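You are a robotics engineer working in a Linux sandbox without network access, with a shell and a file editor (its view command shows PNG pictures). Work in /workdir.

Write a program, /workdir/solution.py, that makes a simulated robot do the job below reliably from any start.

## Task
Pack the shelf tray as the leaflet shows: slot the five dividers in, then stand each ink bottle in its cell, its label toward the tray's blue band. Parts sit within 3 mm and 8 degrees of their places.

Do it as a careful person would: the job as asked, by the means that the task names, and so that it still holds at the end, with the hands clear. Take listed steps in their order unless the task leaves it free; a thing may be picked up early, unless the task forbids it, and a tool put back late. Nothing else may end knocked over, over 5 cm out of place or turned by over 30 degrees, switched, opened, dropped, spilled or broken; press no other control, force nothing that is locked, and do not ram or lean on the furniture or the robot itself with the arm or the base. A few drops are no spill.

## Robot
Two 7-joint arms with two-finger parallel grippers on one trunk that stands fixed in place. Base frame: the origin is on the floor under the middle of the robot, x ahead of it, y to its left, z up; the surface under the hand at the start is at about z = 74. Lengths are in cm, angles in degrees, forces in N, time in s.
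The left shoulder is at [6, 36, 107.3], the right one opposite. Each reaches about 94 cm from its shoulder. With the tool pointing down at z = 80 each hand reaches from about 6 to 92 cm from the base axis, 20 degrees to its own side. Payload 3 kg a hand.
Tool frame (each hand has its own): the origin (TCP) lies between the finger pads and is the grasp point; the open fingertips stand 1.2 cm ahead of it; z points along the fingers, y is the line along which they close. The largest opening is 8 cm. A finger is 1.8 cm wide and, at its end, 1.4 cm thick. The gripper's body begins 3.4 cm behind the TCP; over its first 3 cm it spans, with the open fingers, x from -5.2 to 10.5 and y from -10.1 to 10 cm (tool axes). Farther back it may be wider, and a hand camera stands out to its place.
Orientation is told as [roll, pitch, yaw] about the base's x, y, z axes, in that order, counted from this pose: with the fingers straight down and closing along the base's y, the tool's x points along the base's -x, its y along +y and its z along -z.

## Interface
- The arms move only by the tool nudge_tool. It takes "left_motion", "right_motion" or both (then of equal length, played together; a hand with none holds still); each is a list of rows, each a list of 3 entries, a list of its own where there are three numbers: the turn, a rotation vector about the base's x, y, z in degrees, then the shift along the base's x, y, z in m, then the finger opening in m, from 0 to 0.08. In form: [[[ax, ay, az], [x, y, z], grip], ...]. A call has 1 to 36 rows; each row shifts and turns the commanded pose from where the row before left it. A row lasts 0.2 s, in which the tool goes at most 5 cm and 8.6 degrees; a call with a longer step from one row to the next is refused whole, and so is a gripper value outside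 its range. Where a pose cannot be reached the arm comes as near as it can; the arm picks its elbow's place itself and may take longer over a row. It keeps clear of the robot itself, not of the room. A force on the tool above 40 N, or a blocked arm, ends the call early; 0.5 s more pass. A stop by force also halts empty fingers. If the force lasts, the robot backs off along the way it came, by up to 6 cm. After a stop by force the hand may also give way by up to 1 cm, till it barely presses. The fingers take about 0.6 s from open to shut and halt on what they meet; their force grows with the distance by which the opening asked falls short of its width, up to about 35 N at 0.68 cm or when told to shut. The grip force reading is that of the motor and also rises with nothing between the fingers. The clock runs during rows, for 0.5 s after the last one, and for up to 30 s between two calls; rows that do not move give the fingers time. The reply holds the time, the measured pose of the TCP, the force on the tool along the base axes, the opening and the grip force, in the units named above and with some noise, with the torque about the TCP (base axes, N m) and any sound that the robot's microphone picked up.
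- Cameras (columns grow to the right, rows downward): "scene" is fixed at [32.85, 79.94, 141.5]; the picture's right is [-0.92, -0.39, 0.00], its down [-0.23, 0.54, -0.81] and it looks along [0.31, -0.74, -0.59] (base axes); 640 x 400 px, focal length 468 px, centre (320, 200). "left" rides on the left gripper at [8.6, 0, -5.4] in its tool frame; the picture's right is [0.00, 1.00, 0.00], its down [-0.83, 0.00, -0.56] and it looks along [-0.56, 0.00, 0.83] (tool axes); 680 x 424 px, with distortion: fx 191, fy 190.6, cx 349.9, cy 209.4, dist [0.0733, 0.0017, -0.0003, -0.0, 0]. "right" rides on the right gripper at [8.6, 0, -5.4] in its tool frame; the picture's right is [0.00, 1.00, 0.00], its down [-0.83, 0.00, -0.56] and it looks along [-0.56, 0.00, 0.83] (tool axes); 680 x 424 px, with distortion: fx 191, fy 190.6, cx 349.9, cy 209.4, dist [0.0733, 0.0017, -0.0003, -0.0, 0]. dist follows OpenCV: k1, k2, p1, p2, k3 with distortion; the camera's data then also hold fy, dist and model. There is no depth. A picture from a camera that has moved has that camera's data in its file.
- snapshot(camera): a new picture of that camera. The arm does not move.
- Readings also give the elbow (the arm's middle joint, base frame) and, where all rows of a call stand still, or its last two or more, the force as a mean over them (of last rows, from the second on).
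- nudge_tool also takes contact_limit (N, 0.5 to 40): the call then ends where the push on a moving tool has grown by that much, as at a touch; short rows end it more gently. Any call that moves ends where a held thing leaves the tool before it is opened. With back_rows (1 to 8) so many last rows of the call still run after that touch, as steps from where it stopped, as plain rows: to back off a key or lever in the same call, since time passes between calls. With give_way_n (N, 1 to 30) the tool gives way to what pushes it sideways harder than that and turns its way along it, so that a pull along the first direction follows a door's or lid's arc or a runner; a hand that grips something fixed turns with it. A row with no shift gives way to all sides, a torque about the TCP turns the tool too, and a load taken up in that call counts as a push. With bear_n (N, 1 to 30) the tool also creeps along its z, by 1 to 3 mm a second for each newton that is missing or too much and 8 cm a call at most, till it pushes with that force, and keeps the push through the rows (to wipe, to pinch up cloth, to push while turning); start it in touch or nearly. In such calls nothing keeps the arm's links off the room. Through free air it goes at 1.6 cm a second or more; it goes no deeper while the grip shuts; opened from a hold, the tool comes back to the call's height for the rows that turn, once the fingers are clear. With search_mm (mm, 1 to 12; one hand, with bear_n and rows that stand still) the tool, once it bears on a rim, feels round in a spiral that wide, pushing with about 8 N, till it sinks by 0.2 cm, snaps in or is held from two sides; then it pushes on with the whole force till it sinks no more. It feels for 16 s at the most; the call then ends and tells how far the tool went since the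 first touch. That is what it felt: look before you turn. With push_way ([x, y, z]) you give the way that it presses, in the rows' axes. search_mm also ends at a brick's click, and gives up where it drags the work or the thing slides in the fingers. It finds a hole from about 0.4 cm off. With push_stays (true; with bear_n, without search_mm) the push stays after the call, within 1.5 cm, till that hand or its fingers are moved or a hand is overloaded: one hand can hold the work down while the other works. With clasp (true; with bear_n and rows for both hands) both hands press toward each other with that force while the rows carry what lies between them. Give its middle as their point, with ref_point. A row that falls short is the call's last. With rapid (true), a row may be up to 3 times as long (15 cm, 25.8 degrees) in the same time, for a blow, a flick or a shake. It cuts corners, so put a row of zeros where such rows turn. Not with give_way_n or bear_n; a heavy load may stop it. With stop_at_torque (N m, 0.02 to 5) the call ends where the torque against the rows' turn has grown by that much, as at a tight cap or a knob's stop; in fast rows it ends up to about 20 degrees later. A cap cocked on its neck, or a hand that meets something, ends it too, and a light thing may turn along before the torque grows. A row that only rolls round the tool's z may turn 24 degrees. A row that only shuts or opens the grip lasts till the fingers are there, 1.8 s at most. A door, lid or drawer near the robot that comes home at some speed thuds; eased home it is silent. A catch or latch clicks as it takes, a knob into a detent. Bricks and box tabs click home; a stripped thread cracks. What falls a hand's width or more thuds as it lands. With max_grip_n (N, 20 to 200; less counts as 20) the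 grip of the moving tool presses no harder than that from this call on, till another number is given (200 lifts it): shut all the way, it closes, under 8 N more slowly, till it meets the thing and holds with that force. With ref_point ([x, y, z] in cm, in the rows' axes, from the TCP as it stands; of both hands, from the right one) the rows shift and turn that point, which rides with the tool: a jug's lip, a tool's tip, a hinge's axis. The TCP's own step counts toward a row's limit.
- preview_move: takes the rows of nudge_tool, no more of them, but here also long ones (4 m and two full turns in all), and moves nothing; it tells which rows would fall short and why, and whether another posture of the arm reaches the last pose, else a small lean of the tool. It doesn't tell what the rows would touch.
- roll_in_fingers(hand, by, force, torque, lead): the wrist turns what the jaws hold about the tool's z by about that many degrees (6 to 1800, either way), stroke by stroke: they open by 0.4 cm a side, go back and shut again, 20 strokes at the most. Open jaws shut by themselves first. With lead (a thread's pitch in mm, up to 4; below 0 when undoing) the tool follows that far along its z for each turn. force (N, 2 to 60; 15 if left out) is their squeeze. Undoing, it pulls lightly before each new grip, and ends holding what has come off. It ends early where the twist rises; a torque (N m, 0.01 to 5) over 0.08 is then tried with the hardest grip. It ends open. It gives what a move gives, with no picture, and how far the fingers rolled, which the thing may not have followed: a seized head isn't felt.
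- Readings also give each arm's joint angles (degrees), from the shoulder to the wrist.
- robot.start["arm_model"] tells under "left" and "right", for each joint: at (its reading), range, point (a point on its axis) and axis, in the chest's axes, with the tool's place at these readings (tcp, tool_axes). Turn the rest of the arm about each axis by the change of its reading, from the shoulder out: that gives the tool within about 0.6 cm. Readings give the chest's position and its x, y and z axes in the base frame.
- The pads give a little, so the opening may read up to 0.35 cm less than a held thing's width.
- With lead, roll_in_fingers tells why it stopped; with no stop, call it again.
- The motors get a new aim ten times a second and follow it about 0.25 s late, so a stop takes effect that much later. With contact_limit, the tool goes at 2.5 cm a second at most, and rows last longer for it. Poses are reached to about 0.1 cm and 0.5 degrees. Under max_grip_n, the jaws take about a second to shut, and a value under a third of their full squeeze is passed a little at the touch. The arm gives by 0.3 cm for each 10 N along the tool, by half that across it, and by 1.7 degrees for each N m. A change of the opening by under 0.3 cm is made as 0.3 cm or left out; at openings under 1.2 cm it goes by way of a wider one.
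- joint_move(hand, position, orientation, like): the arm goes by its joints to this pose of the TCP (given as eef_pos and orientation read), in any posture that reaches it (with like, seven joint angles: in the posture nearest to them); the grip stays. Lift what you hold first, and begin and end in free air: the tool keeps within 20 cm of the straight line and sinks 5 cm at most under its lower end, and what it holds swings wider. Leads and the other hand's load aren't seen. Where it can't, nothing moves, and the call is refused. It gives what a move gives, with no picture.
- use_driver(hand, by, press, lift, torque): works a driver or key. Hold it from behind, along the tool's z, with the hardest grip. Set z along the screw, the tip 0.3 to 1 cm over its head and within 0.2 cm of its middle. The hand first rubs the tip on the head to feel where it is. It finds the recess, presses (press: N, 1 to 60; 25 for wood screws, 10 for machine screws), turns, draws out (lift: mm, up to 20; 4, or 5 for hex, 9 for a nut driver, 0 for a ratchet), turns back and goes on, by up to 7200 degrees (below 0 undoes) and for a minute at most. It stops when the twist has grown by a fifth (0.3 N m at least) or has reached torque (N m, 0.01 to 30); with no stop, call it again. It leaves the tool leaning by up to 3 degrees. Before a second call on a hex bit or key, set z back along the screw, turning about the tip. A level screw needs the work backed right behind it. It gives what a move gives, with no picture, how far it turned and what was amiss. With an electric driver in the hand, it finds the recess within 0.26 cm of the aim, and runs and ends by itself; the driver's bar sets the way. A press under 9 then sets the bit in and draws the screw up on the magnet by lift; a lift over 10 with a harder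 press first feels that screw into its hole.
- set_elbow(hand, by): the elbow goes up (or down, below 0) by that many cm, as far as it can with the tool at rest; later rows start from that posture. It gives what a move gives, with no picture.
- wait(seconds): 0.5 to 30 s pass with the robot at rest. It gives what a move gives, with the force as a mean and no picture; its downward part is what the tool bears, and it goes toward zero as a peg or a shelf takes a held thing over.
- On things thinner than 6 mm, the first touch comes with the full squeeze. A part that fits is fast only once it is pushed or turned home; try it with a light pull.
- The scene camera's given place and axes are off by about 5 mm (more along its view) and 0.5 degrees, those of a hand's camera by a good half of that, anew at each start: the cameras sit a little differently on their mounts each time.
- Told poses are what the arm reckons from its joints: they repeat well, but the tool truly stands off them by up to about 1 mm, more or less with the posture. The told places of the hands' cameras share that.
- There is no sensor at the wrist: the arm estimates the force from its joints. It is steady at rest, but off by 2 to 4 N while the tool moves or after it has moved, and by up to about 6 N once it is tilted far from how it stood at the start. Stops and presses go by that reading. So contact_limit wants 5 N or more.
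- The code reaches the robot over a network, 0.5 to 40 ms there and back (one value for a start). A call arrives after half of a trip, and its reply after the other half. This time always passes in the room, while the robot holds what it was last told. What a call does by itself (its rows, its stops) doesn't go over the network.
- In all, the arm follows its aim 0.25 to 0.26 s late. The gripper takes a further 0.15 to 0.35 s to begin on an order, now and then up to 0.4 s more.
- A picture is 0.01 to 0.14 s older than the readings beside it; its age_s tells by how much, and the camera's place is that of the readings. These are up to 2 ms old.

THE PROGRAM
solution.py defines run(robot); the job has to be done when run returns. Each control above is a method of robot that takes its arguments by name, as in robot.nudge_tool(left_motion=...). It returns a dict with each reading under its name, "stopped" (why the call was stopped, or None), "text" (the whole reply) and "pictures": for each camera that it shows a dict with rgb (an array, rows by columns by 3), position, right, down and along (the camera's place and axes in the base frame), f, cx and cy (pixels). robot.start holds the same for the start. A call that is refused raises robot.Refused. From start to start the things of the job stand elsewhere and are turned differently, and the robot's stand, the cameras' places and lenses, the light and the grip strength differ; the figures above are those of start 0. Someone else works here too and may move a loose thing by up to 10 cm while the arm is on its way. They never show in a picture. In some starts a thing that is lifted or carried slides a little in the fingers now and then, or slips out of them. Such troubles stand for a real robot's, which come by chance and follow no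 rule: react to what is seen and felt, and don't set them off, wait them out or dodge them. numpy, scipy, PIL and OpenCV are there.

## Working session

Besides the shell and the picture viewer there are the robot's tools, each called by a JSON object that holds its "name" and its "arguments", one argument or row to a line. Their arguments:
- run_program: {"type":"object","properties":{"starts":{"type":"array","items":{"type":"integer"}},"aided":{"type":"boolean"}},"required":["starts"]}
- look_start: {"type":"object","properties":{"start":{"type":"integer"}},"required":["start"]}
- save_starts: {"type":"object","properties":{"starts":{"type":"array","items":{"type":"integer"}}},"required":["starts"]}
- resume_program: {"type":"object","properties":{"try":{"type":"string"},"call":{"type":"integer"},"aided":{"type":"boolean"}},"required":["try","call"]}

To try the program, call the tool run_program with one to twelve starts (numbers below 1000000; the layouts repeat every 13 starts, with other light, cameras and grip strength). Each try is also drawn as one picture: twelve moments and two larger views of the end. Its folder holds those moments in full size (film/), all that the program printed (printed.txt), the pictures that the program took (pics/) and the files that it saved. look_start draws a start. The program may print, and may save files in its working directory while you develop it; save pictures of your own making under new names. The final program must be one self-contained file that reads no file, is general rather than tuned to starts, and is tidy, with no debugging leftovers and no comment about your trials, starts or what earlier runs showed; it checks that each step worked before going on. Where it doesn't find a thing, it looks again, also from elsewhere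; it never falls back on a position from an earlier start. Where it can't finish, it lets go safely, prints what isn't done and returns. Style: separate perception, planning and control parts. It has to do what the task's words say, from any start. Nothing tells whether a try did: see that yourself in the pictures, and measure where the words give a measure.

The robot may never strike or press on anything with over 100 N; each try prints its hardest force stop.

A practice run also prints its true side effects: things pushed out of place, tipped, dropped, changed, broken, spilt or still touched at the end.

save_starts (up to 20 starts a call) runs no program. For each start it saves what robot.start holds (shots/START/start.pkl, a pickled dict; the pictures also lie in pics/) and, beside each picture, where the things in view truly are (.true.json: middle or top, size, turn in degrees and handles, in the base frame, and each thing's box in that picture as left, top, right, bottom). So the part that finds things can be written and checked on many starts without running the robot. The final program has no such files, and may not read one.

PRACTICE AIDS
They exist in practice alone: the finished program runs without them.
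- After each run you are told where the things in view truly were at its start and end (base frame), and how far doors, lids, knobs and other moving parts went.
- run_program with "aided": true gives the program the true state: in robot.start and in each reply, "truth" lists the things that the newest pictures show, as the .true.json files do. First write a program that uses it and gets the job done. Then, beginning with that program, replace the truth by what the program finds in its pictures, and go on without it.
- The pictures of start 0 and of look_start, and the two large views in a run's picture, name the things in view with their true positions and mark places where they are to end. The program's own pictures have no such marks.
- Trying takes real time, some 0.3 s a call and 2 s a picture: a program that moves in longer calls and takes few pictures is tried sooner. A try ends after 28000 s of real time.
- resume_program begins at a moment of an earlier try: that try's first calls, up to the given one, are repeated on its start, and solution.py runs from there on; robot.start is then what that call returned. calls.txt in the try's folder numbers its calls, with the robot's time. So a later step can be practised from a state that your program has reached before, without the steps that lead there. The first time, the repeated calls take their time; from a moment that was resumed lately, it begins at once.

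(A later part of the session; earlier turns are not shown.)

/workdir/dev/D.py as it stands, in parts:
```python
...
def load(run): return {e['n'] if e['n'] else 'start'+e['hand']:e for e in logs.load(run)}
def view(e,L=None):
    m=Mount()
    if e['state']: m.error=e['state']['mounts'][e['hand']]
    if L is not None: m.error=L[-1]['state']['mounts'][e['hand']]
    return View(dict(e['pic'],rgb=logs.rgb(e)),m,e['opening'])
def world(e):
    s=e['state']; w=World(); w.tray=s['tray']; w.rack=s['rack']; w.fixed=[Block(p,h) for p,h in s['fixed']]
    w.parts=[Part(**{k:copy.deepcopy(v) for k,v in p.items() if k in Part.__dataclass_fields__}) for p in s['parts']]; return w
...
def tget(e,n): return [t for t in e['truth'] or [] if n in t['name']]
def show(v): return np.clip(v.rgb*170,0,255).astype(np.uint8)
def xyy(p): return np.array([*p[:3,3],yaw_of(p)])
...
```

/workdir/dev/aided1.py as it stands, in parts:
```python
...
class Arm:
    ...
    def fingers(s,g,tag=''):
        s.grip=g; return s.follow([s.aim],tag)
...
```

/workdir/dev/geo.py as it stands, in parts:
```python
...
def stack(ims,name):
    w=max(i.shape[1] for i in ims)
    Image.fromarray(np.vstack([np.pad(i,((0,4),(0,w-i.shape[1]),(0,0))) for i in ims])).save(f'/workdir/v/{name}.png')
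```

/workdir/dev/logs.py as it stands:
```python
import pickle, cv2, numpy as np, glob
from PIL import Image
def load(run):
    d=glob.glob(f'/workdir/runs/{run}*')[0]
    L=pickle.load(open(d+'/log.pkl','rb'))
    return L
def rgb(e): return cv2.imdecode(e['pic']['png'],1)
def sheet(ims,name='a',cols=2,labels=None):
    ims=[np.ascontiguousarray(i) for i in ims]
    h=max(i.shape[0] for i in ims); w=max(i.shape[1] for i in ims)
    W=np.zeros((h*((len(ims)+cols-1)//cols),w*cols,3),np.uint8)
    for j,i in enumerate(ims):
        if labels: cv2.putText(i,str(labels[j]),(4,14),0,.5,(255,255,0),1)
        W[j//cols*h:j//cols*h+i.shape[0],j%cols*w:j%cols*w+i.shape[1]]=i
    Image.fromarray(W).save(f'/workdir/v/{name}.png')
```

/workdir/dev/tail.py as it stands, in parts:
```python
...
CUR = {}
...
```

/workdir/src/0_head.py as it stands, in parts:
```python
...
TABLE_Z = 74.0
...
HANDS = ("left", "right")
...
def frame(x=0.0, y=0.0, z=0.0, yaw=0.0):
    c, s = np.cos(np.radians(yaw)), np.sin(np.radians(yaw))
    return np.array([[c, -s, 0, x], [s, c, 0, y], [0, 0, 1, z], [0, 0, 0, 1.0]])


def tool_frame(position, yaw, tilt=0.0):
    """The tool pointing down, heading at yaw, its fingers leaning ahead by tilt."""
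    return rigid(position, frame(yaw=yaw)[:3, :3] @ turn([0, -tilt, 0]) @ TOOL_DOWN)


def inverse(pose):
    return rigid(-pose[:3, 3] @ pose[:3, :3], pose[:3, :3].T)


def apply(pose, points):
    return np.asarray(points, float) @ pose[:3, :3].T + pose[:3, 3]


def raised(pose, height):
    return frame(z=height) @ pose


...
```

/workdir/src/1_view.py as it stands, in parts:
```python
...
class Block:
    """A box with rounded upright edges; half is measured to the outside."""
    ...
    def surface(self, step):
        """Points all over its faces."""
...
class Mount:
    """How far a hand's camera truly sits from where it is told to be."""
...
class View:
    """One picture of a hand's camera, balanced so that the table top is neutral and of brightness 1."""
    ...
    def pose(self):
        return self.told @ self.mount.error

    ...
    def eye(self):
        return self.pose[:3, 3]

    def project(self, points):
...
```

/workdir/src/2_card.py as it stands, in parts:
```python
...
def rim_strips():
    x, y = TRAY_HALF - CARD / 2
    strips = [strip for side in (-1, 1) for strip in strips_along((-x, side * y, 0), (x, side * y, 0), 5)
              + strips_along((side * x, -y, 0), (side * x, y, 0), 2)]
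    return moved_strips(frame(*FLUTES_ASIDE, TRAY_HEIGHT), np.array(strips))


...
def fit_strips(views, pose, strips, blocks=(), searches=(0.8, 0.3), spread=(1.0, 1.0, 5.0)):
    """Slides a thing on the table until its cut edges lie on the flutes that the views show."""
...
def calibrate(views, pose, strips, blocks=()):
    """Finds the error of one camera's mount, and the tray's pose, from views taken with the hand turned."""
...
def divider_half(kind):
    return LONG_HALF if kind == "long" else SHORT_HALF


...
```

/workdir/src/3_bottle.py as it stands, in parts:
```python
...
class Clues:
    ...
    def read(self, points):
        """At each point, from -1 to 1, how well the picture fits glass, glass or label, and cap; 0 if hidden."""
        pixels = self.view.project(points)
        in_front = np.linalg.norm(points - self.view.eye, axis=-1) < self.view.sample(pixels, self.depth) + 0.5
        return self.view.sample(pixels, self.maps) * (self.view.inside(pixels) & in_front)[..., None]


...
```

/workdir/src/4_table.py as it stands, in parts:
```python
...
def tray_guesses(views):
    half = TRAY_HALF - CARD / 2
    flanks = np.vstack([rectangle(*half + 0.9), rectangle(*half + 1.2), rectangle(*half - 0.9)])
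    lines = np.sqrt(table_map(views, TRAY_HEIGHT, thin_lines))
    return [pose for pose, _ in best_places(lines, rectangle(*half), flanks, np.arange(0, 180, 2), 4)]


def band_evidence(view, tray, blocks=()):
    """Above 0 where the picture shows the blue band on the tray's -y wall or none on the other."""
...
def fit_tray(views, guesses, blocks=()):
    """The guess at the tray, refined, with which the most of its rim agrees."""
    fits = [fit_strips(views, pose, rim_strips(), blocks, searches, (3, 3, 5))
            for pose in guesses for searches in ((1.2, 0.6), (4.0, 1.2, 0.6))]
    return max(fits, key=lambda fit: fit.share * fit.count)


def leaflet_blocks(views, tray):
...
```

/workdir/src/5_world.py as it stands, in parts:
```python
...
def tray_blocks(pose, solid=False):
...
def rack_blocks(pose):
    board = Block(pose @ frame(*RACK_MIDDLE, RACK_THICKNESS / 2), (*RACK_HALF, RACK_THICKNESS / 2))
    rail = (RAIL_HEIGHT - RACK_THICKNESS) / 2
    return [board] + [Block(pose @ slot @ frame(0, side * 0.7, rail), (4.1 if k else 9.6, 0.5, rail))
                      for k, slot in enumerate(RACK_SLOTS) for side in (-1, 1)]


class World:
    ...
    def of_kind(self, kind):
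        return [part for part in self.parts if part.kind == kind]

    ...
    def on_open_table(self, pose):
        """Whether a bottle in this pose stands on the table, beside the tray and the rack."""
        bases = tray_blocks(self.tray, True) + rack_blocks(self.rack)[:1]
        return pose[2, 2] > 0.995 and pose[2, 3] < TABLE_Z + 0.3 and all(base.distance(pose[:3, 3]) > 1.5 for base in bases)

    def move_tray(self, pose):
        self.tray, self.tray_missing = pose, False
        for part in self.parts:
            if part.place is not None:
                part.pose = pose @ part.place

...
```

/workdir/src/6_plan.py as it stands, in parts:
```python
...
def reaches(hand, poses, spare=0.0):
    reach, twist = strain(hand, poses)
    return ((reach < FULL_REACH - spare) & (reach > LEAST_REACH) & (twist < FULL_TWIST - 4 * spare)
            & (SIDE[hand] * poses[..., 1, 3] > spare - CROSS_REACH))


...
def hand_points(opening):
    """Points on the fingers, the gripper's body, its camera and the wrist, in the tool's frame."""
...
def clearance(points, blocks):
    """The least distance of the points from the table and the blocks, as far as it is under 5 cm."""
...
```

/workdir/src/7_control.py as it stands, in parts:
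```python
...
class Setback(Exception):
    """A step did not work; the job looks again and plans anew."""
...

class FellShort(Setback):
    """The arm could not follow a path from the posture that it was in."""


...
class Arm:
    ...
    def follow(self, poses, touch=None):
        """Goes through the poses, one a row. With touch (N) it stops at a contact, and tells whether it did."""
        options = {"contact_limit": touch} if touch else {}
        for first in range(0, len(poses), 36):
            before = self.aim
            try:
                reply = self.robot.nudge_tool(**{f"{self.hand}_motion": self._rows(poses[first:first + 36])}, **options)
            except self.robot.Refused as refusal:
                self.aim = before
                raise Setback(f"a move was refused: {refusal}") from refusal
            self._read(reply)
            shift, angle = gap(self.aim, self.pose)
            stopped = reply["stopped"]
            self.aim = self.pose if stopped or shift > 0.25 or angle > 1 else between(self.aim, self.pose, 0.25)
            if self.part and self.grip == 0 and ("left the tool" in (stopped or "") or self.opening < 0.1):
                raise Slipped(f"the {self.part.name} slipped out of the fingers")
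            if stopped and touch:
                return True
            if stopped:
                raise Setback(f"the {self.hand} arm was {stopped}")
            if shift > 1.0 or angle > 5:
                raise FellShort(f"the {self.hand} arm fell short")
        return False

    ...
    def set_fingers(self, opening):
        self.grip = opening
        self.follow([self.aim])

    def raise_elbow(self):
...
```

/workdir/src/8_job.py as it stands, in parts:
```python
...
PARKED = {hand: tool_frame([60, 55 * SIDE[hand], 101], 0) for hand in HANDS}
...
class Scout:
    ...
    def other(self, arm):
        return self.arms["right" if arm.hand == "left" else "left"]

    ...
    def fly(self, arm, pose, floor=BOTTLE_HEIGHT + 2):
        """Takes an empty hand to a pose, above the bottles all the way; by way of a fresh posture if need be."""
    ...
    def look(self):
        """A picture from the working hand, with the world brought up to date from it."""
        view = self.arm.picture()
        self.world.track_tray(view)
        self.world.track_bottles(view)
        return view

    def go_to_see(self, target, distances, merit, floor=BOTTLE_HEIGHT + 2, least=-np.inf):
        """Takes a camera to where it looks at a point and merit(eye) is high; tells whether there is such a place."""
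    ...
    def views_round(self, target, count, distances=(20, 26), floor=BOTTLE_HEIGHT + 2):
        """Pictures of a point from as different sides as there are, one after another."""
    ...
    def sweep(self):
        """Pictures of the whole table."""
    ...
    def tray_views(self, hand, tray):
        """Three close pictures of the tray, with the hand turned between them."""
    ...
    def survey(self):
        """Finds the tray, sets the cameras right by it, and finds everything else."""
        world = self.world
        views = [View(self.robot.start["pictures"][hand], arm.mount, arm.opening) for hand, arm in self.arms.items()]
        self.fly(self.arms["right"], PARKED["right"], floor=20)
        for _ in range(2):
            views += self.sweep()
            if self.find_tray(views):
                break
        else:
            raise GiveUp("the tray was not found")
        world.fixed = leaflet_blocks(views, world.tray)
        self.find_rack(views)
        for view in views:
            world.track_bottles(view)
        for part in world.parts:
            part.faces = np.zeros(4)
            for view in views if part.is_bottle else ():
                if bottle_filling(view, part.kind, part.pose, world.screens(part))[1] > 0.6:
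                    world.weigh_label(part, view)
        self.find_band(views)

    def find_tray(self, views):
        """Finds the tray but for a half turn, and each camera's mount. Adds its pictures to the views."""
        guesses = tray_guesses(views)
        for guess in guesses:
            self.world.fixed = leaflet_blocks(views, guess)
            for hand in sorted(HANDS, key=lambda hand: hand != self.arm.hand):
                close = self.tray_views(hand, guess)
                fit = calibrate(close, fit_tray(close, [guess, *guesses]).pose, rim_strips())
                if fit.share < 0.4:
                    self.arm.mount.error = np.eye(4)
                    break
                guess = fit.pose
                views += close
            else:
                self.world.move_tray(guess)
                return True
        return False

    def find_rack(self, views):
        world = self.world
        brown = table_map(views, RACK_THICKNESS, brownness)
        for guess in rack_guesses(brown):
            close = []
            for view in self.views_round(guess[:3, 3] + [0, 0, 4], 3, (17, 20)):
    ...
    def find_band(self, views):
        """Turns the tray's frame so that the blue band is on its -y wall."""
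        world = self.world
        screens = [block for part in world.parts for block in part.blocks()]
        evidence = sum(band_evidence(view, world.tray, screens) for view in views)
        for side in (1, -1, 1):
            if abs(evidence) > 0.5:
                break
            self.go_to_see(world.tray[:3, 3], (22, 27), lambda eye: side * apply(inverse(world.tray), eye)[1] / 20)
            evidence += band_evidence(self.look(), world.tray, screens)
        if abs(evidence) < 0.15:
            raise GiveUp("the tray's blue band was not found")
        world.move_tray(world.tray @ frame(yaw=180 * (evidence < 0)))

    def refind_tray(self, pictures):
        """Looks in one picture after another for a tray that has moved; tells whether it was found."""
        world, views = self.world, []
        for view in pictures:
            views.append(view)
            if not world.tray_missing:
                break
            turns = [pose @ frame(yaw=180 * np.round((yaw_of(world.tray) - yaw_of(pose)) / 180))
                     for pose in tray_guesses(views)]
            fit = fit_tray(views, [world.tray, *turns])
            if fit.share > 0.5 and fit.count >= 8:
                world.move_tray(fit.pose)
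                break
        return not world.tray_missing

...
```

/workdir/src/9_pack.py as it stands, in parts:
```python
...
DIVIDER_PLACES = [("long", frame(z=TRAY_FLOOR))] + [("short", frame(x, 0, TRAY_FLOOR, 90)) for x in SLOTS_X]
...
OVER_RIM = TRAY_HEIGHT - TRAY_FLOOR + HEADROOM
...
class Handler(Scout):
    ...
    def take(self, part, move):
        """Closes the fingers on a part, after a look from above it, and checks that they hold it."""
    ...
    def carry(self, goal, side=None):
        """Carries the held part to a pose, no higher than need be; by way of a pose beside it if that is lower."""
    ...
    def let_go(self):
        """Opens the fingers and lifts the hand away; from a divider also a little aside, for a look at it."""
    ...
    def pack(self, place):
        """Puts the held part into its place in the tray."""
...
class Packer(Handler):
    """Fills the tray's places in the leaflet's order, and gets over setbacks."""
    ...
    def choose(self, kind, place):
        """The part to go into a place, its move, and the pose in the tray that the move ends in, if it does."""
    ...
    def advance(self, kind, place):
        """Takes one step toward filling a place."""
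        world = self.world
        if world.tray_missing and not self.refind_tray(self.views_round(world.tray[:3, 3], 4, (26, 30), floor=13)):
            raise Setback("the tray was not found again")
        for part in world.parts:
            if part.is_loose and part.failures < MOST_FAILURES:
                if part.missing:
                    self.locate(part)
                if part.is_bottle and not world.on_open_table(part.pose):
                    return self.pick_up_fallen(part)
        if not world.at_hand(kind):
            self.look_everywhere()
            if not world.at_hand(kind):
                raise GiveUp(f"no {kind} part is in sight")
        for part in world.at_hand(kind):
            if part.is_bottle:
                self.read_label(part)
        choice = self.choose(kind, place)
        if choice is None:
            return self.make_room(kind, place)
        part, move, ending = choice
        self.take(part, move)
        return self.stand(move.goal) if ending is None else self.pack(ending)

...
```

```bash
cd /workdir/dev; cat > w1.py <<'E'
from D import *
L=load('009_start10'); e=L[40]; w=world(e)
for b in w.fixed: print(b.pose.round(2), b.half)
part=w.of_kind('long')[0]; print(xyy(part.pose))
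blocks=w.blocks(part)
for along in (-11,-8,-5,0,5,8,11):
    for yaw in (0,180):
        print(along,yaw,[ (round(clearance(apply(part.pose@tool_frame([along,0,3.6],yaw,t),hand_points(3)),blocks),1), int(reaches('left',part.pose@tool_frame([along,0,3.6],yaw,t)))) for t in (-40,-20,0,20,40)])
snaps=[n for n,e in L.items() if e['kind']=='snap' and isinstance(n,int) and n<40]
print([(n,L[n]['tag']) for n in snaps])
ims=[]
for n in (7,[n for n in snaps if 'find_rack' in L[n]['tag']][0]):
    v=view(L[n],L); im=show(v)
    b=w.fixed[0]
    for q in v.project(b.surface(2.0)[apply(inverse(b.pose),b.surface(2.0))[:,1]<-3.9]): cv2.circle(im,tuple(q.astype(int)),1,(255,0,0),-1)
    ims.append(im)
logs.sheet(ims)
E
python w1.py
```

```text
[[ 0.    0.94  0.34 97.64]
 [-1.    0.    0.   18.5 ]
 [ 0.   -0.34  0.94 86.73]
 [ 0.    0.    0.    1.  ]] (22.2, 4, 15.0)
[[  0.    -1.     0.   101.88]
 [  1.     0.     0.   -40.  ]
 [  0.     0.     1.    80.  ]
 [  0.     0.     0.     1.  ]] (11.0, 8.875, 6)
[ 82.48  35.93  74.8  -97.6 ]
-11 0 [(np.float64(-2.3), 1), (np.float64(-1.5), 1), (np.float64(-0.4), 1), (np.float64(1.0), 0), (np.float64(1.0), 0)]
-11 180 [(np.float64(1.1), 0), (np.float64(1.0), 0), (np.float64(0.8), 1), (np.float64(-0.5), 1), (np.float64(-1.5), 1)]
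-8 0 [(np.float64(-2.5), 1), (np.float64(-1.8), 1), (np.float64(-1.4), 1), (np.float64(-0.8), 0), (np.float64(0.0), 0)]
-8 180 [(np.float64(0.4), 0), (np.float64(-0.1), 0), (np.float64(-1.4), 1), (np.float64(-1.8), 1), (np.float64(-2.3), 1)]
-5 0 [(np.float64(-2.1), 1), (np.float64(-1.4), 1), (np.float64(-1.2), 1), (np.float64(-1.3), 1), (np.float64(-0.9), 0)]
-5 180 [(np.float64(-1.0), 0), (np.float64(-1.3), 1), (np.float64(-1.3), 1), (np.float64(-1.4), 1), (np.float64(-1.9), 1)]
0 0 [(np.float64(-1.5), 1), (np.float64(-0.8), 1), (np.float64(-1.3), 1), (np.float64(-1.8), 1), (np.float64(-1.9), 0)]
0 180 [(np.float64(-2.0), 0), (np.float64(-1.7), 1), (np.float64(-1.3), 1), (np.float64(-0.8), 1), (np.float64(-1.3), 1)]
5 0 [(np.float64(-0.9), 1), (np.float64(-0.1), 1), (np.float64(-0.6), 1), (np.float64(-1.2), 1), (np.float64(-1.8), 1)]
5 180 [(np.float64(-2.4), 1), (np.float64(-1.7), 1), (np.float64(-0.9), 1), (np.float64(-0.1), 1), (np.float64(-0.6), 1)]
8 0 [(np.float64(-0.5), 1), (np.float64(0.2), 1), (np.float64(-0.3), 1), (np.float64(-0.8), 1), (np.float64(-1.4), 1)]
8 180 [(np.float64(-2.0), 1), (np.float64(-1.3), 1), (np.float64(-0.5), 1), (np.float64(0.2), 1), (np.float64(-0.3), 1)]
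11 0 [(np.float64(-0.1), 1), (np.float64(0.6), 1), (np.float64(0.1), 1), (np.float64(-0.5), 1), (np.float64(-1.1), 1)]
11 180 [(np.float64(-1.7), 1), (np.float64(-0.9), 1), (np.float64(-0.1), 1), (np.float64(0.6), 1), (np.float64(0.1), 1)]
[(3, 'survey>sweep'), (5, 'survey>sweep'), (7, 'survey>sweep'), (10, 'survey>sweep'), (12, 'survey>sweep'), (14, 'survey>sweep'), (16, 'survey>sweep'), (18, 'survey>find_tray>tray_views'), (20, 'survey>find_tray>tray_views'), (23, 'survey>find_tray>tray_views'), (26, 'survey>find_tray>tray_views'), (28, 'survey>find_tray>tray_views'), (30, 'survey>find_tray>tray_views'), (32, 'survey>find_rack>look'), (34, 'take>look'), (38, 'take')]
```

View /workdir/v/a.png

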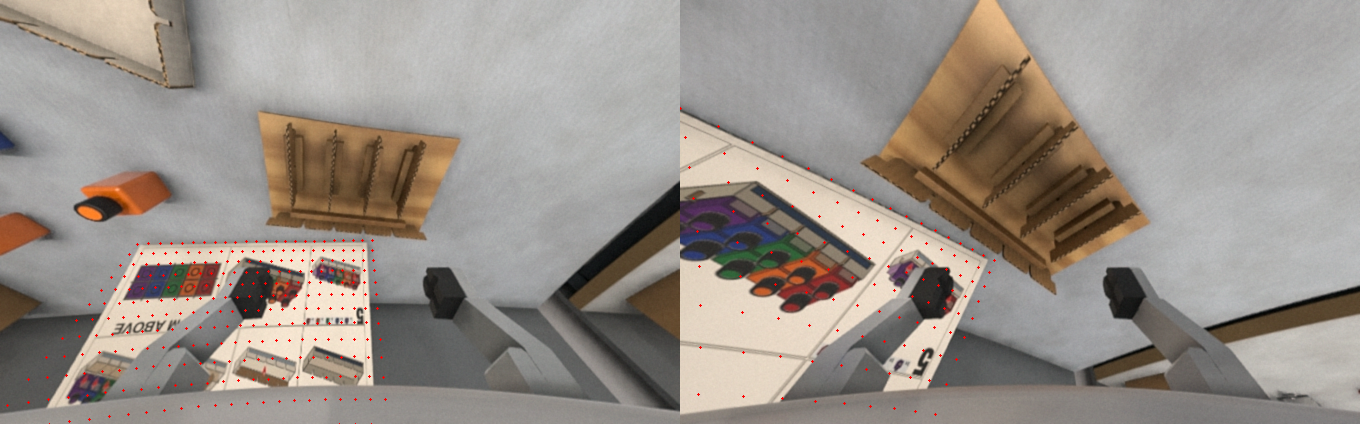

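```bash
cd /workdir; python - <<'E'
import re
def sub(f,a,b):
    s=open(f).read(); assert s.count(a)==1,(f,a,s.count(a)); open(f,'w').write(s.replace(a,b))
sub('src/8_job.py','''        views = [View(self.robot.start["pictures"][hand], arm.mount, arm.opening) for hand, arm in self.arms.items()]
        self.fly(self.arms["right"], PARKED["right"], floor=20)
        for _ in range(2):
            views += self.sweep()
            if self.find_tray(views):
                break
        else:
''','''        views = [View(self.robot.start["pictures"][hand], arm.mount, arm.opening) for hand, arm in self.arms.items()]
        self.fly(self.arms["right"], PARKED["right"], floor=20)
        for _ in range(4):
            views += self.sweep()
            if self.find_tray(views):
                break
            views = []
        else:
''')
sub('src/8_job.py','''        guesses = tray_guesses(views)
        for guess in guesses:
            self.world.fixed = leaflet_blocks(views, guess)
            for hand in sorted(HANDS, key=lambda hand: hand != self.arm.hand):
                close = self.tray_views(hand, guess)
                fit = calibrate(close, fit_tray(close, [guess, *guesses]).pose, rim_strips())
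                if fit.share < 0.4:
                    self.arm.mount.error = np.eye(4)
                    break
                guess = fit.pose
                views += close
            else:
                self.world.move_tray(guess)
                return True
        return False
''','''        guesses = tray_guesses(views)
        for guess in guesses:
            self.world.fixed = leaflet_blocks(views, guess)
            tray = self.calibrate_at(self.arm.hand, guess, views)
            if tray is not None:
                tray = self.calibrate_at(self.other(self.arm).hand, tray, views)
                if tray is not None:
                    self.world.move_tray(tray)
                return tray is not None
        return False

    def calibrate_at(self, hand, guess, views):
        """Sets a hand's camera right by the tray, and returns the tray's pose; None if it isn't near the guess."""
        close = self.tray_views(hand, guess)
        fit = calibrate(close, fit_tray(close, [guess, *tray_guesses(close)]).pose, rim_strips())
        if fit.share < 0.4 or not all(fit_strips([view], fit.pose, rim_strips(), (), (0.3,)).share > 0.3 for view in close):
            self.arm.mount.error = np.eye(4)
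            return None
        views += close
        return fit.pose
''')
sub('src/8_job.py','''        evidence = sum(band_evidence(view, world.tray, screens) for view in views)
        for side in (1, -1, 1):
            if abs(evidence) > 0.5:
                break
            self.go_to_see(world.tray[:3, 3], (22, 27), lambda eye: side * apply(inverse(world.tray), eye)[1] / 20)
            evidence += band_evidence(self.look(), world.tray, screens)
        if abs(evidence) < 0.15:
''','''        likely = -1 if sum(band_evidence(view, world.tray, screens) for view in views) > 0 else 1
        evidence = 0.0
        for side in (likely, -likely, likely, -likely):
            if abs(evidence) > 0.3:
                break
            self.go_to_see(world.tray[:3, 3], (22, 27), lambda eye: side * apply(inverse(world.tray), eye)[1] / 20)
            view = self.look()
            if self.refind_tray():
                evidence += band_evidence(view, world.tray, screens)
        if abs(evidence) < 0.15:
''')
sub('src/8_job.py','''    def refind_tray(self, pictures):
        """Looks in one picture after another for a tray that has moved; tells whether it was found."""
        world, views = self.world, []
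        for view in pictures:
''','''    def refind_tray(self, pictures=None):
        """Looks in one picture after another for the tray, if it has moved; tells whether its place is known."""
        world, views = self.world, []
        if not world.tray_missing:
            return True
        for view in pictures or self.views_round(world.tray[:3, 3], 4, (26, 30), floor=13):
''')
sub('src/9_pack.py','''        if world.tray_missing and not self.refind_tray(self.views_round(world.tray[:3, 3], 4, (26, 30), floor=13)):''','''        if not self.refind_tray():''')
sub('src/5_world.py','''        bases = tray_blocks(self.tray, True) + rack_blocks(self.rack)[:1]
''','''        bases = tray_blocks(self.tray, True) + ([] if self.rack is None else rack_blocks(self.rack)[:1])
''')
sub('src/7_control.py','''        self.grip = opening
        self.follow([self.aim])
''','''        """Opens or shuts the fingers. Their first touch on a thin thing can stop them, so they get a second go."""
        self.grip = opening
        try:
            self.follow([self.aim])
        except Stopped:
            self.follow([self.aim])
''')
sub('src/7_control.py','''                raise Setback(f"the {self.hand} arm was {stopped}")''','''                raise Stopped(f"the {self.hand} arm was {stopped}")''')
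sub('src/7_control.py','''class FellShort(Setback):''','''class Stopped(Setback):
    """The arm met a force that it didn't expect."""


class FellShort(Setback):''')
E
cd dev; cat > w2.py <<'E'
from D import *
import time
for run in ['009_start8','009_start3','009_start6','008_start5','009_start12','009_start10']:
    L=load(run)
    snaps=[n for n,e in L.items() if e['kind']=='snap' and 'tray_views' in e['tag']]
    for k in range(0,min(len(snaps),9),3):
        m=Mount(); close=[View(dict(L[n]['pic'],rgb=logs.rgb(L[n])),m,8) for n in snaps[k:k+3]]
        t0=time.time(); g=tray_guesses(close); t=tget(L[snaps[k+2]],'tray')[0]
        fit=calibrate(close,fit_tray(close,g).pose,rim_strips())
        print(run,snaps[k],t['centre'][:2],t['yaw'],xyy(fit.pose),round(fit.share,2),[round(fit_strips([v],fit.pose,rim_strips(),(),(0.3,)).share,2) for v in close],round(time.time()-t0,1))
E
python w2.py
```

```text
009_start8 18 [60.3, 7.2] -154.0 [60.36  7.41 74.   25.6 ] 0.81 [np.float64(0.86), np.float64(0.91), np.float64(0.86)] 2.3
009_start8 26 [55.8, 13.2] -156.0 [55.88 13.35 74.   23.93] 0.79 [np.float64(0.83), np.float64(1.0), np.float64(0.93)] 2.4
009_start8 32 [55.8, 13.2] -156.0 [55.88 13.36 74.   23.92] 0.71 [np.float64(0.8), np.float64(0.91), np.float64(0.86)] 2.2
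009_start3 18 [75.8, 4.7] -89.0 [75.69  4.83 74.   90.9 ] 0.81 [np.float64(0.85), np.float64(0.92), np.float64(0.92)] 1.6
009_start3 25 [75.8, 4.7] -89.0 [75.61  4.88 74.   90.97] 0.83 [np.float64(0.85), np.float64(0.86), np.float64(0.92)] 1.6
009_start6 18 [50.0, 10.0] -17.0 [ 49.84   9.88  74.   162.93] 0.83 [np.float64(0.85), np.float64(0.86), np.float64(0.92)] 2.0
009_start6 26 [50.0, 10.0] -17.0 [ 49.75   9.99  74.   162.65] 0.81 [np.float64(0.86), np.float64(0.83), np.float64(0.86)] 2.0
008_start5 18 [75.0, -0.2] -176.0 [75.12 -0.01 74.    3.97] 0.88 [np.float64(0.92), np.float64(1.0), np.float64(0.86)] 2.0
008_start5 25 [75.0, -0.2] -176.0 [75.06 -0.01 74.    3.99] 0.9 [np.float64(0.93), np.float64(0.92), np.float64(0.93)] 2.0
009_start12 18 [48.0, 3.3] 122.0 [ 47.97   3.28  74.   121.55] 0.83 [np.float64(1.0), np.float64(0.93), np.float64(0.83)] 1.6
009_start12 26 [48.0, 3.3] 122.0 [ 47.9    3.3   74.   121.76] 0.83 [np.float64(0.86), np.float64(0.85), np.float64(0.86)] 1.4
009_start10 18 [54.0, 7.8] 70.0 [54.03  7.83 74.   69.92] 0.86 [np.float64(0.86), np.float64(0.92), np.float64(0.86)] 1.5
009_start10 26 [54.0, 7.8] 70.0 [54.09  7.84 74.   69.58] 0.79 [np.float64(0.92), np.float64(0.86), np.float64(0.83)] 1.4
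```

```bash
cd /workdir; cat > dev/drop.py <<'E'


# ---------------------------------------------------------------- development only: collect dropped dividers
import random
def HOOK(proxy, name, kw, stack):
    if name == 'nudge_tool' and stack.endswith('carry') and CUR.get('drop') is not None:
        key = [k for k in kw if k.endswith('_motion')][0]
        rows = kw[key]; k = int(CUR['drop'] * len(rows)); CUR['drop'] = None
        print('DROP at row', k, 'of', len(rows))
        CUR['dropped'] = True
        rows = [[r[0], r[1], 0.016 if i >= k else r[2]] for i, r in enumerate(rows[:k + 4])]
        return dict(kw, **{key: rows})
def work(self):
    self.survey()
    w = self.world
    rng = random.Random(int(abs(self.robot.start['pictures']['left']['cx']) * 1e4) + int(w.tray[0, 3] * 100))
    for kind, place in DIVIDER_PLACES:
        choice = self.choose(kind, place)
        if choice is None or choice[2] is None: continue
        part, move, ending = choice
        try:
            self.take(part, move)
            CUR['drop'] = rng.uniform(0.0, 0.92) if (kind == 'short' or rng.random() < 0.55) else None
            CUR['dropped'] = False
            if CUR['drop'] is None:
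                self.pack(ending); continue
            self.carry(raised(w.tray @ ending, OVER_RIM))
        except Setback as s:
            print('Setback', s)
        arm = self.arm
        if not arm.part: continue
        arm.aim = arm.pose
        spot = np.append(part.pose[:2, 3], TABLE_Z + 2)
        self.let_go(); part.missing = True
        r = self.robot.wait(seconds=1.0)
        ts = self.robot.snapshot(camera=arm.hand)['truth']
        known = [p.pose[:3, 3] + [0, 0, 1.8] for p in w.parts if not p.is_bottle and p is not part] + CUR.setdefault('gone', [])
        ts = [t for t in ts if t['name'] == kind + ' divider' and all(np.linalg.norm(k - t['centre']) > 0.7 for k in known)]
        if ts:
            spot[:2] = ts[0]['centre'][:2]; CUR['gone'].append(np.array(ts[0]['centre']))
            print('FELL', ts[0], 'rack', apply(inverse(w.rack), ts[0]['centre']).round(1), 'tray', apply(inverse(w.tray), ts[0]['centre']).round(1))
        else: print('FELL unseen')
        for v in self.views_round(spot, 4, (18, 22), floor=11): pass
        w.parts.remove(part)
        if ts: w.fixed.append(Block(frame(*ts[0]['centre'], ts[0]['yaw']), (divider_half(kind), 1.8, (ts[0]['foot_top_z'][1] - ts[0]['foot_top_z'][0]) / 2)))
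Packer.work = work
E
./mk.sh dev/tail.py dev/drop.py; python dev/lint.py; tail -3 mk.sh
```

```text
2276 solution.py
undefined {}
unused ['LABEL_HALF', 'proxy']
attr? {'Y', 'STEP', 'X'}
#!/bin/bash
cd /workdir; cat src/[0-9]*.py "$@" > solution.py; python -c "import ast;ast.parse(open('solution.py').read())"; wc -l solution.py
```

{"name": "run_program", "arguments": {
  "starts": [13,14,15,16,17,19,20,22],
  "aided": true
}}

```text
start 13: the program ran to its end; ended at 252 s after 135 calls; force stops 0; side effects: none; picture: runs/010_start13/film.png
truly, at the start (base frame, cm): shelf tray middle [59.3, 4.2, 76.0], turned -83.0 degrees; long divider middle [78.9, 36.9, 76.6], turned -72.0 degrees; short divider middle [67.6, 41.2, 76.6], turned 18.0 degrees; short divider middle [69.2, 35.9, 76.6], turned 18.0 degrees; short divider middle [70.9, 30.7, 76.6], turned 18.0 degrees; short divider middle [72.6, 25.5, 76.6], turned 18.0 degrees; red ink bottle middle [75.2, -21.5, 77.9], turned -103.0 degrees; red ink bottle middle [62.4, -16.3, 77.9], turned -10.0 degrees; orange ink bottle middle [75.8, 9.6, 77.9], turned 108.0 degrees; orange ink bottle middle [60.9, -24.7, 77.9], turned -79.0 degrees; green ink bottle middle [73.2, -13.3, 77.9], turned -37.0 degrees; green ink bottle middle [57.0, -38.9, 77.9], turned -81.0 degrees; blue ink bottle middle [83.8, -25.7, 77.9], turned -29.0 degrees; blue ink bottle middle [40.6, -25.6, 77.9], turned 84.0 degrees; purple ink bottle middle [70.5, -29.4, 77.9], turned -99.0 degrees; purple ink bottle middle [43.2, -0.4, 77.9], turned -149.0 degrees
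truly, at the end (base frame, cm): shelf tray middle [59.3, 4.3, 76.0], turned -83.0 degrees; long divider middle [59.4, 4.3, 76.2], turned -83.0 degrees; short divider middle [58.5, 11.8, 76.2], turned 7.0 degrees; short divider middle [58.8, 8.7, 78.0], turned 7.0 degrees; short divider middle [60.7, 3.5, 78.1], turned 8.0 degrees; short divider middle [73.1, 17.1, 74.1], turned 15.0 degrees; red ink bottle middle [75.2, -21.5, 77.9], turned -103.0 degrees; red ink bottle middle [62.4, -16.3, 77.9], turned -10.0 degrees; orange ink bottle middle [75.8, 9.6, 77.9], turned 108.0 degrees; orange ink bottle middle [60.9, -24.7, 77.9], turned -79.0 degrees; green ink bottle middle [73.2, -13.3, 77.9], turned -37.0 degrees; green ink bottle middle [57.0, -38.9, 77.9], turned -81.0 degrees; blue ink bottle middle [83.8, -25.7, 77.9], turned -29.0 degrees; blue ink bottle middle [40.6, -25.6, 77.9], turned 84.0 degrees; purple ink bottle middle [70.5, -29.4, 77.9], turned -99.0 degrees; purple ink bottle middle [43.2, -0.4, 77.9], turned -149.0 degrees

start 14: the program ran to its end; ended at 194 s after 103 calls; force stops 0; side effects: none; picture: runs/010_start14/film.png
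truly, at the start (base frame, cm): shelf tray middle [68.1, 4.5, 76.0], turned -171.0 degrees; long divider middle [72.6, 26.7, 76.6], turned -113.0 degrees; short divider middle [66.8, 37.3, 76.6], turned -23.0 degrees; short divider middle [64.7, 32.2, 76.6], turned -23.0 degrees; short divider middle [62.5, 27.2, 76.6], turned -23.0 degrees; short divider middle [60.4, 22.1, 76.6], turned -23.0 degrees; red ink bottle middle [82.0, -21.1, 77.9], turned 5.0 degrees; red ink bottle middle [69.2, -38.8, 77.9], turned 120.0 degrees; orange ink bottle middle [55.7, -23.2, 77.9], turned -92.0 degrees; orange ink bottle middle [67.5, -18.4, 77.9], turned -103.0 degrees; green ink bottle middle [40.9, -18.1, 77.9], turned 19.0 degrees; green ink bottle middle [50.1, -51.3, 77.9], turned 56.0 degrees; blue ink bottle middle [54.1, -13.4, 77.9], turned -177.0 degrees; blue ink bottle middle [78.1, -10.0, 77.9], turned 154.0 degrees; purple ink bottle middle [58.2, -49.6, 77.9], turned 95.0 degrees; purple ink bottle middle [93.4, -32.4, 77.9], turned -62.0 degrees
truly, at the end (base frame, cm): shelf tray middle [68.1, 4.5, 76.0], turned -171.0 degrees; long divider middle [69.4, 15.3, 77.6], turned -93.0 degrees; short divider middle [66.7, 37.3, 76.6], turned -23.0 degrees; short divider middle [65.7, 33.9, 75.9], turned -23.0 degrees; short divider middle [62.4, 27.2, 76.6], turned -23.0 degrees; short divider middle [60.4, 22.1, 76.6], turned -23.0 degrees; red ink bottle middle [82.0, -21.1, 77.9], turned 5.0 degrees; red ink bottle middle [69.2, -38.8, 77.9], turned 120.0 degrees; orange ink bottle middle [55.7, -23.2, 77.9], turned -92.0 degrees; orange ink bottle middle [67.5, -18.4, 77.9], turned -103.0 degrees; green ink bottle middle [40.9, -18.1, 77.9], turned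 19.0 degrees; green ink bottle middle [50.1, -51.3, 77.9], turned 56.0 degrees; blue ink bottle middle [54.1, -13.4, 77.9], turned -177.0 degrees; blue ink bottle middle [78.1, -10.0, 77.9], turned 154.0 degrees; purple ink bottle middle [58.2, -49.6, 77.9], turned 95.0 degrees; purple ink bottle middle [93.4, -32.4, 77.9], turned -62.0 degrees

start 15: the program ran to its end; ended at 246 s after 138 calls; force stops 0; side effects: none; picture: runs/010_start15/film.png
truly, at the start (base frame, cm): shelf tray middle [52.9, 9.7, 76.0], turned -9.0 degrees; long divider middle [67.4, 39.0, 76.6], turned -61.0 degrees; short divider middle [55.5, 41.0, 76.6], turned 29.0 degrees; short divider middle [58.2, 36.2, 76.6], turned 29.0 degrees; short divider middle [60.8, 31.4, 76.6], turned 29.0 degrees; short divider middle [63.5, 26.6, 76.6], turned 29.0 degrees; red ink bottle middle [50.3, -17.2, 77.9], turned -163.0 degrees; red ink bottle middle [90.8, -31.2, 77.9], turned 56.0 degrees; orange ink bottle middle [82.6, -10.9, 77.9], turned -41.0 degrees; orange ink bottle middle [67.5, -27.0, 77.9], turned 52.0 degrees; green ink bottle middle [74.5, 2.4, 77.9], turned -162.0 degrees; green ink bottle middle [82.9, -22.1, 77.9], turned -30.0 degrees; blue ink bottle middle [68.0, -5.5, 77.9], turned -64.0 degrees; blue ink bottle middle [41.4, -34.7, 77.9], turned 84.0 degrees; purple ink bottle middle [46.1, -8.0, 77.9], turned -2.0 degrees; purple ink bottle middle [73.6, -17.5, 77.9], turned -105.0 degrees
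truly, at the end (base frame, cm): shelf tray middle [52.9, 9.7, 76.0], turned -9.0 degrees; long divider middle [67.4, 39.1, 76.6], turned -61.0 degrees; short divider middle [55.4, 41.0, 76.6], turned 29.0 degrees; short divider middle [47.5, 26.5, 75.8], turned -31.0 degrees; short divider middle [60.8, 31.4, 76.6], turned 29.0 degrees; short divider middle [64.9, 18.4, 74.6], turned 4.0 degrees; red ink bottle middle [50.3, -17.2, 77.9], turned -163.0 degrees; red ink bottle middle [90.8, -31.2, 77.9], turned 56.0 degrees; orange ink bottle middle [82.6, -10.9, 77.9], turned -41.0 degrees; orange ink bottle middle [67.5, -27.0, 77.9], turned 52.0 degrees; green ink bottle middle [74.5, 2.4, 77.9], turned -162.0 degrees; green ink bottle middle [82.9, -22.1, 77.9], turned -30.0 degrees; blue ink bottle middle [68.0, -5.5, 77.9], turned -64.0 degrees; blue ink bottle middle [41.4, -34.7, 77.9], turned 84.0 degrees; purple ink bottle middle [46.1, -8.0, 77.9], turned -2.0 degrees; purple ink bottle middle [73.6, -17.5, 77.9], turned -105.0 degrees

start 16: the program ran to its end; ended at 236 s after 132 calls; force stops 0; side effects: none; picture: runs/010_start16/film.png
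truly, at the start (base frame, cm): shelf tray middle [75.8, 4.7, 76.0], turned -89.0 degrees; long divider middle [77.7, 37.3, 76.6], turned -117.0 degrees; short divider middle [72.6, 48.3, 76.6], turned -27.0 degrees; short divider middle [70.1, 43.4, 76.6], turned -27.0 degrees; short divider middle [67.6, 38.5, 76.6], turned -27.0 degrees; short divider middle [65.1, 33.6, 76.6], turned -27.0 degrees; red ink bottle middle [68.9, -36.8, 77.9], turned -27.0 degrees; red ink bottle middle [51.3, -7.6, 77.9], turned 131.0 degrees; orange ink bottle middle [87.4, 8.9, 77.9], turned -84.0 degrees; orange ink bottle middle [62.6, -13.8, 77.9], turned 27.0 degrees; green ink bottle middle [89.2, -15.0, 77.9], turned 61.0 degrees; green ink bottle middle [69.6, -28.7, 77.9], turned 56.0 degrees; blue ink bottle middle [55.7, -23.1, 77.9], turned 173.0 degrees; blue ink bottle middle [84.5, -37.7, 77.9], turned 62.0 degrees; purple ink bottle middle [60.3, 3.6, 77.9], turned 65.0 degrees; purple ink bottle middle [81.6, -25.4, 77.9], turned 65.0 degrees
truly, at the end (base frame, cm): shelf tray middle [75.8, 4.7, 76.0], turned -89.0 degrees; long divider middle [75.8, 4.8, 76.2], turned -89.0 degrees; short divider middle [86.4, 33.6, 74.1], turned -6.0 degrees; short divider middle [78.2, 27.3, 75.5], turned -13.0 degrees; short divider middle [70.8, 5.0, 78.0], turned 1.0 degrees; short divider middle [61.8, 11.1, 75.8], turned -8.0 degrees; red ink bottle middle [68.9, -36.8, 77.9], turned -27.0 degrees; red ink bottle middle [51.3, -7.6, 77.9], turned 131.0 degrees; orange ink bottle middle [87.4, 8.9, 77.9], turned -84.0 degrees; orange ink bottle middle [62.6, -13.8, 77.9], turned 27.0 degrees; green ink bottle middle [89.2, -15.0, 77.9], turned 61.0 degrees; green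 ink bottle middle [69.6, -28.7, 77.9], turned 56.0 degrees; blue ink bottle middle [55.7, -23.1, 77.9], turned 173.0 degrees; blue ink bottle middle [84.5, -37.7, 77.9], turned 62.0 degrees; purple ink bottle middle [60.3, 3.6, 77.9], turned 65.0 degrees; purple ink bottle middle [81.6, -25.4, 77.9], turned 65.0 degrees

start 17: the program ran to its end; ended at 176 s after 92 calls; force stops 0; side effects: none; picture: runs/010_start17/film.png
truly, at the start (base frame, cm): shelf tray middle [55.5, 13.1, 76.0], turned 99.0 degrees; long divider middle [83.2, 49.0, 76.6], turned -61.0 degrees; short divider middle [71.3, 51.0, 76.6], turned 29.0 degrees; short divider middle [73.9, 46.2, 76.6], turned 29.0 degrees; short divider middle [76.6, 41.4, 76.6], turned 29.0 degrees; short divider middle [79.2, 36.6, 76.6], turned 29.0 degrees; red ink bottle middle [88.8, -14.5, 77.9], turned 160.0 degrees; red ink bottle middle [81.2, -5.7, 77.9], turned -3.0 degrees; orange ink bottle middle [73.7, 25.8, 77.9], turned 3.0 degrees; orange ink bottle middle [58.9, -15.2, 77.9], turned 97.0 degrees; green ink bottle middle [84.5, 20.7, 77.9], turned 145.0 degrees; green ink bottle middle [72.0, -19.7, 77.9], turned -171.0 degrees; blue ink bottle middle [77.1, 8.8, 77.9], turned -179.0 degrees; blue ink bottle middle [69.1, -30.8, 77.9], turned 63.0 degrees; purple ink bottle middle [81.3, -13.8, 77.9], turned 143.0 degrees; purple ink bottle middle [60.9, -7.1, 77.9], turned 72.0 degrees
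truly, at the end (base frame, cm): shelf tray middle [55.4, 13.3, 76.0], turned 98.0 degrees; long divider middle [55.4, 13.3, 76.2], turned -82.0 degrees; short divider middle [54.7, 11.9, 78.1], turned 6.0 degrees; short divider middle [62.1, 35.7, 75.8], turned 17.0 degrees; short divider middle [76.4, 41.4, 76.6], turned 28.0 degrees; short divider middle [79.0, 36.5, 76.6], turned 28.0 degrees; red ink bottle middle [88.8, -14.5, 77.9], turned 160.0 degrees; red ink bottle middle [81.2, -5.7, 77.9], turned -3.0 degrees; orange ink bottle middle [73.7, 25.8, 77.9], turned 3.0 degrees; orange ink bottle middle [58.9, -15.2, 77.9], turned 97.0 degrees; green ink bottle middle [84.5, 20.7, 77.9], turned 145.0 degrees; green ink bottle middle [72.0, -19.7, 77.9], turned -171.0 degrees; blue ink bottle middle [77.1, 8.8, 77.9], turned -179.0 degrees; blue ink bottle middle [69.1, -30.8, 77.9], turned 63.0 degrees; purple ink bottle middle [81.3, -13.8, 77.9], turned 143.0 degrees; purple ink bottle middle [60.9, -7.1, 77.9], turned 72.0 degrees

start 19: the program ran to its end; ended at 196 s after 98 calls; force stops 0; side effects: none; picture: runs/010_start19/film.png
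truly, at the start (base frame, cm): shelf tray middle [50.0, 10.0, 76.0], turned -17.0 degrees; long divider middle [73.0, 33.1, 76.6], turned -115.0 degrees; short divider middle [67.6, 43.9, 76.6], turned -25.0 degrees; short divider middle [65.3, 38.9, 76.6], turned -25.0 degrees; short divider middle [62.9, 34.0, 76.6], turned -25.0 degrees; short divider middle [60.5, 29.0, 76.6], turned -25.0 degrees; red ink bottle middle [85.3, -28.3, 77.9], turned 148.0 degrees; red ink bottle middle [75.3, -34.2, 77.9], turned -36.0 degrees; orange ink bottle middle [81.7, 7.6, 77.9], turned -124.0 degrees; orange ink bottle middle [66.3, -3.7, 77.9], turned 108.0 degrees; green ink bottle middle [72.5, -11.5, 77.9], turned -97.0 degrees; green ink bottle middle [63.0, -27.1, 77.9], turned -25.0 degrees; blue ink bottle middle [57.5, -14.1, 77.9], turned 103.0 degrees; blue ink bottle middle [81.0, -10.5, 77.9], turned -47.0 degrees; purple ink bottle middle [71.2, 12.1, 77.9], turned 108.0 degrees; purple ink bottle middle [54.5, -3.4, 77.9], turned 134.0 degrees
truly, at the end (base frame, cm): shelf tray middle [50.0, 10.0, 76.0], turned -17.0 degrees; long divider middle [52.3, 15.4, 75.8], turned -17.0 degrees; short divider middle [43.9, 14.2, 77.8], turned -112.0 degrees; short divider middle [64.5, 37.2, 75.9], turned -25.0 degrees; short divider middle [62.9, 34.0, 76.6], turned -25.0 degrees; short divider middle [60.6, 29.0, 76.6], turned -25.0 degrees; red ink bottle middle [85.3, -28.3, 77.9], turned 148.0 degrees; red ink bottle middle [75.3, -34.2, 77.9], turned -36.0 degrees; orange ink bottle middle [81.7, 7.6, 77.9], turned -124.0 degrees; orange ink bottle middle [66.3, -3.7, 77.9], turned 108.0 degrees; green ink bottle middle [72.5, -11.5, 77.9], turned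 -97.0 degrees; green ink bottle middle [63.0, -27.1, 77.9], turned -25.0 degrees; blue ink bottle middle [57.5, -14.1, 77.9], turned 103.0 degrees; blue ink bottle middle [81.0, -10.5, 77.9], turned -47.0 degrees; purple ink bottle middle [71.2, 12.1, 77.9], turned 108.0 degrees; purple ink bottle middle [54.5, -3.4, 77.9], turned 134.0 degrees

start 20: the program ran to its end; ended at 228 s after 131 calls; force stops 0; side effects: none; picture: runs/010_start20/film.png
truly, at the start (base frame, cm): shelf tray middle [60.8, 5.1, 76.0], turned -85.0 degrees; long divider middle [63.7, 42.7, 76.6], turned -59.0 degrees; short divider middle [51.7, 44.2, 76.6], turned 31.0 degrees; short divider middle [54.6, 39.5, 76.6], turned 31.0 degrees; short divider middle [57.4, 34.8, 76.6], turned 31.0 degrees; short divider middle [60.3, 30.1, 76.6], turned 31.0 degrees; red ink bottle middle [73.8, -15.8, 77.9], turned 15.0 degrees; red ink bottle middle [79.9, 4.6, 77.9], turned -111.0 degrees; orange ink bottle middle [49.3, 5.3, 77.9], turned -156.0 degrees; orange ink bottle middle [45.7, -7.0, 77.9], turned 161.0 degrees; green ink bottle middle [61.0, -14.3, 77.9], turned 164.0 degrees; green ink bottle middle [62.0, -21.4, 77.9], turned -70.0 degrees; blue ink bottle middle [80.4, -24.2, 77.9], turned 93.0 degrees; blue ink bottle middle [47.8, -41.6, 77.9], turned -59.0 degrees; purple ink bottle middle [80.9, -40.2, 77.9], turned -32.0 degrees; purple ink bottle middle [72.7, -24.1, 77.9], turned 55.0 degrees
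truly, at the end (base frame, cm): shelf tray middle [60.8, 5.2, 76.0], turned -85.0 degrees; long divider middle [60.7, 5.3, 76.2], turned -85.0 degrees; short divider middle [51.7, 44.2, 76.6], turned 31.0 degrees; short divider middle [54.5, 39.5, 76.6], turned 31.0 degrees; short divider middle [61.2, 0.4, 78.0], turned 8.0 degrees; red ink bottle middle [73.8, -15.8, 77.9], turned 15.0 degrees; red ink bottle middle [79.9, 4.6, 77.9], turned -111.0 degrees; orange ink bottle middle [49.3, 5.3, 77.9], turned -156.0 degrees; orange ink bottle middle [45.7, -7.0, 77.9], turned 161.0 degrees; green ink bottle middle [61.0, -14.3, 77.9], turned 164.0 degrees; green ink bottle middle [62.0, -21.4, 77.9], turned -70.0 degrees; blue ink bottle middle [80.4, -24.2, 77.9], turned 93.0 degrees; blue ink bottle middle [47.8, -41.6, 77.9], turned -59.0 degrees; purple ink bottle middle [80.9, -40.2, 77.9], turned -32.0 degrees; purple ink bottle middle [72.7, -24.1, 77.9], turned 55.0 degrees; divider holder middle [57.7, 39.1, 75.1], turned -59.0 degrees

start 22: the program ran to its end; ended at 265 s after 139 calls; force stops 0; side effects: none; picture: runs/010_start22/film.png
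truly, at the start (base frame, cm): shelf tray middle [57.1, 5.7, 76.0], turned 175.0 degrees; long divider middle [70.5, 30.7, 76.6], turned -103.0 degrees; short divider middle [63.0, 40.2, 76.6], turned -13.0 degrees; short divider middle [61.7, 34.9, 76.6], turned -13.0 degrees; short divider middle [60.4, 29.5, 76.6], turned -13.0 degrees; short divider middle [59.2, 24.2, 76.6], turned -13.0 degrees; red ink bottle middle [45.7, -16.7, 77.9], turned 144.0 degrees; red ink bottle middle [60.9, -25.7, 77.9], turned 71.0 degrees; orange ink bottle middle [55.7, -12.4, 77.9], turned 81.0 degrees; orange ink bottle middle [78.1, -2.2, 77.9], turned -108.0 degrees; green ink bottle middle [68.2, -36.2, 77.9], turned 151.0 degrees; green ink bottle middle [79.1, -26.2, 77.9], turned 77.0 degrees; blue ink bottle middle [80.5, -18.5, 77.9], turned 138.0 degrees; blue ink bottle middle [90.2, -27.0, 77.9], turned 25.0 degrees; purple ink bottle middle [93.5, -38.7, 77.9], turned 41.0 degrees; purple ink bottle middle [78.7, -35.3, 77.9], turned -103.0 degrees
truly, at the end (base frame, cm): shelf tray middle [57.1, 5.7, 76.0], turned 175.0 degrees; long divider middle [66.2, 21.3, 78.2], turned -101.0 degrees; short divider middle [63.1, 40.6, 76.6], turned -13.0 degrees; short divider middle [55.9, 33.6, 75.7], turned -28.0 degrees; short divider middle [60.6, 15.8, 75.5], turned -68.0 degrees; short divider middle [57.5, 14.6, 76.3], turned 34.0 degrees; red ink bottle middle [45.7, -16.7, 77.9], turned 144.0 degrees; red ink bottle middle [60.9, -25.7, 77.9], turned 71.0 degrees; orange ink bottle middle [55.7, -12.4, 77.9], turned 81.0 degrees; orange ink bottle middle [78.1, -2.2, 77.9], turned -108.0 degrees; green ink bottle middle [68.2, -36.2, 77.9], turned 151.0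 degrees; green ink bottle middle [79.1, -26.2, 77.9], turned 77.0 degrees; blue ink bottle middle [80.5, -18.5, 77.9], turned 138.0 degrees; blue ink bottle middle [90.2, -27.0, 77.9], turned 25.0 degrees; purple ink bottle middle [93.5, -38.7, 77.9], turned 41.0 degrees; purple ink bottle middle [78.7, -35.3, 77.9], turned -103.0 degrees
```

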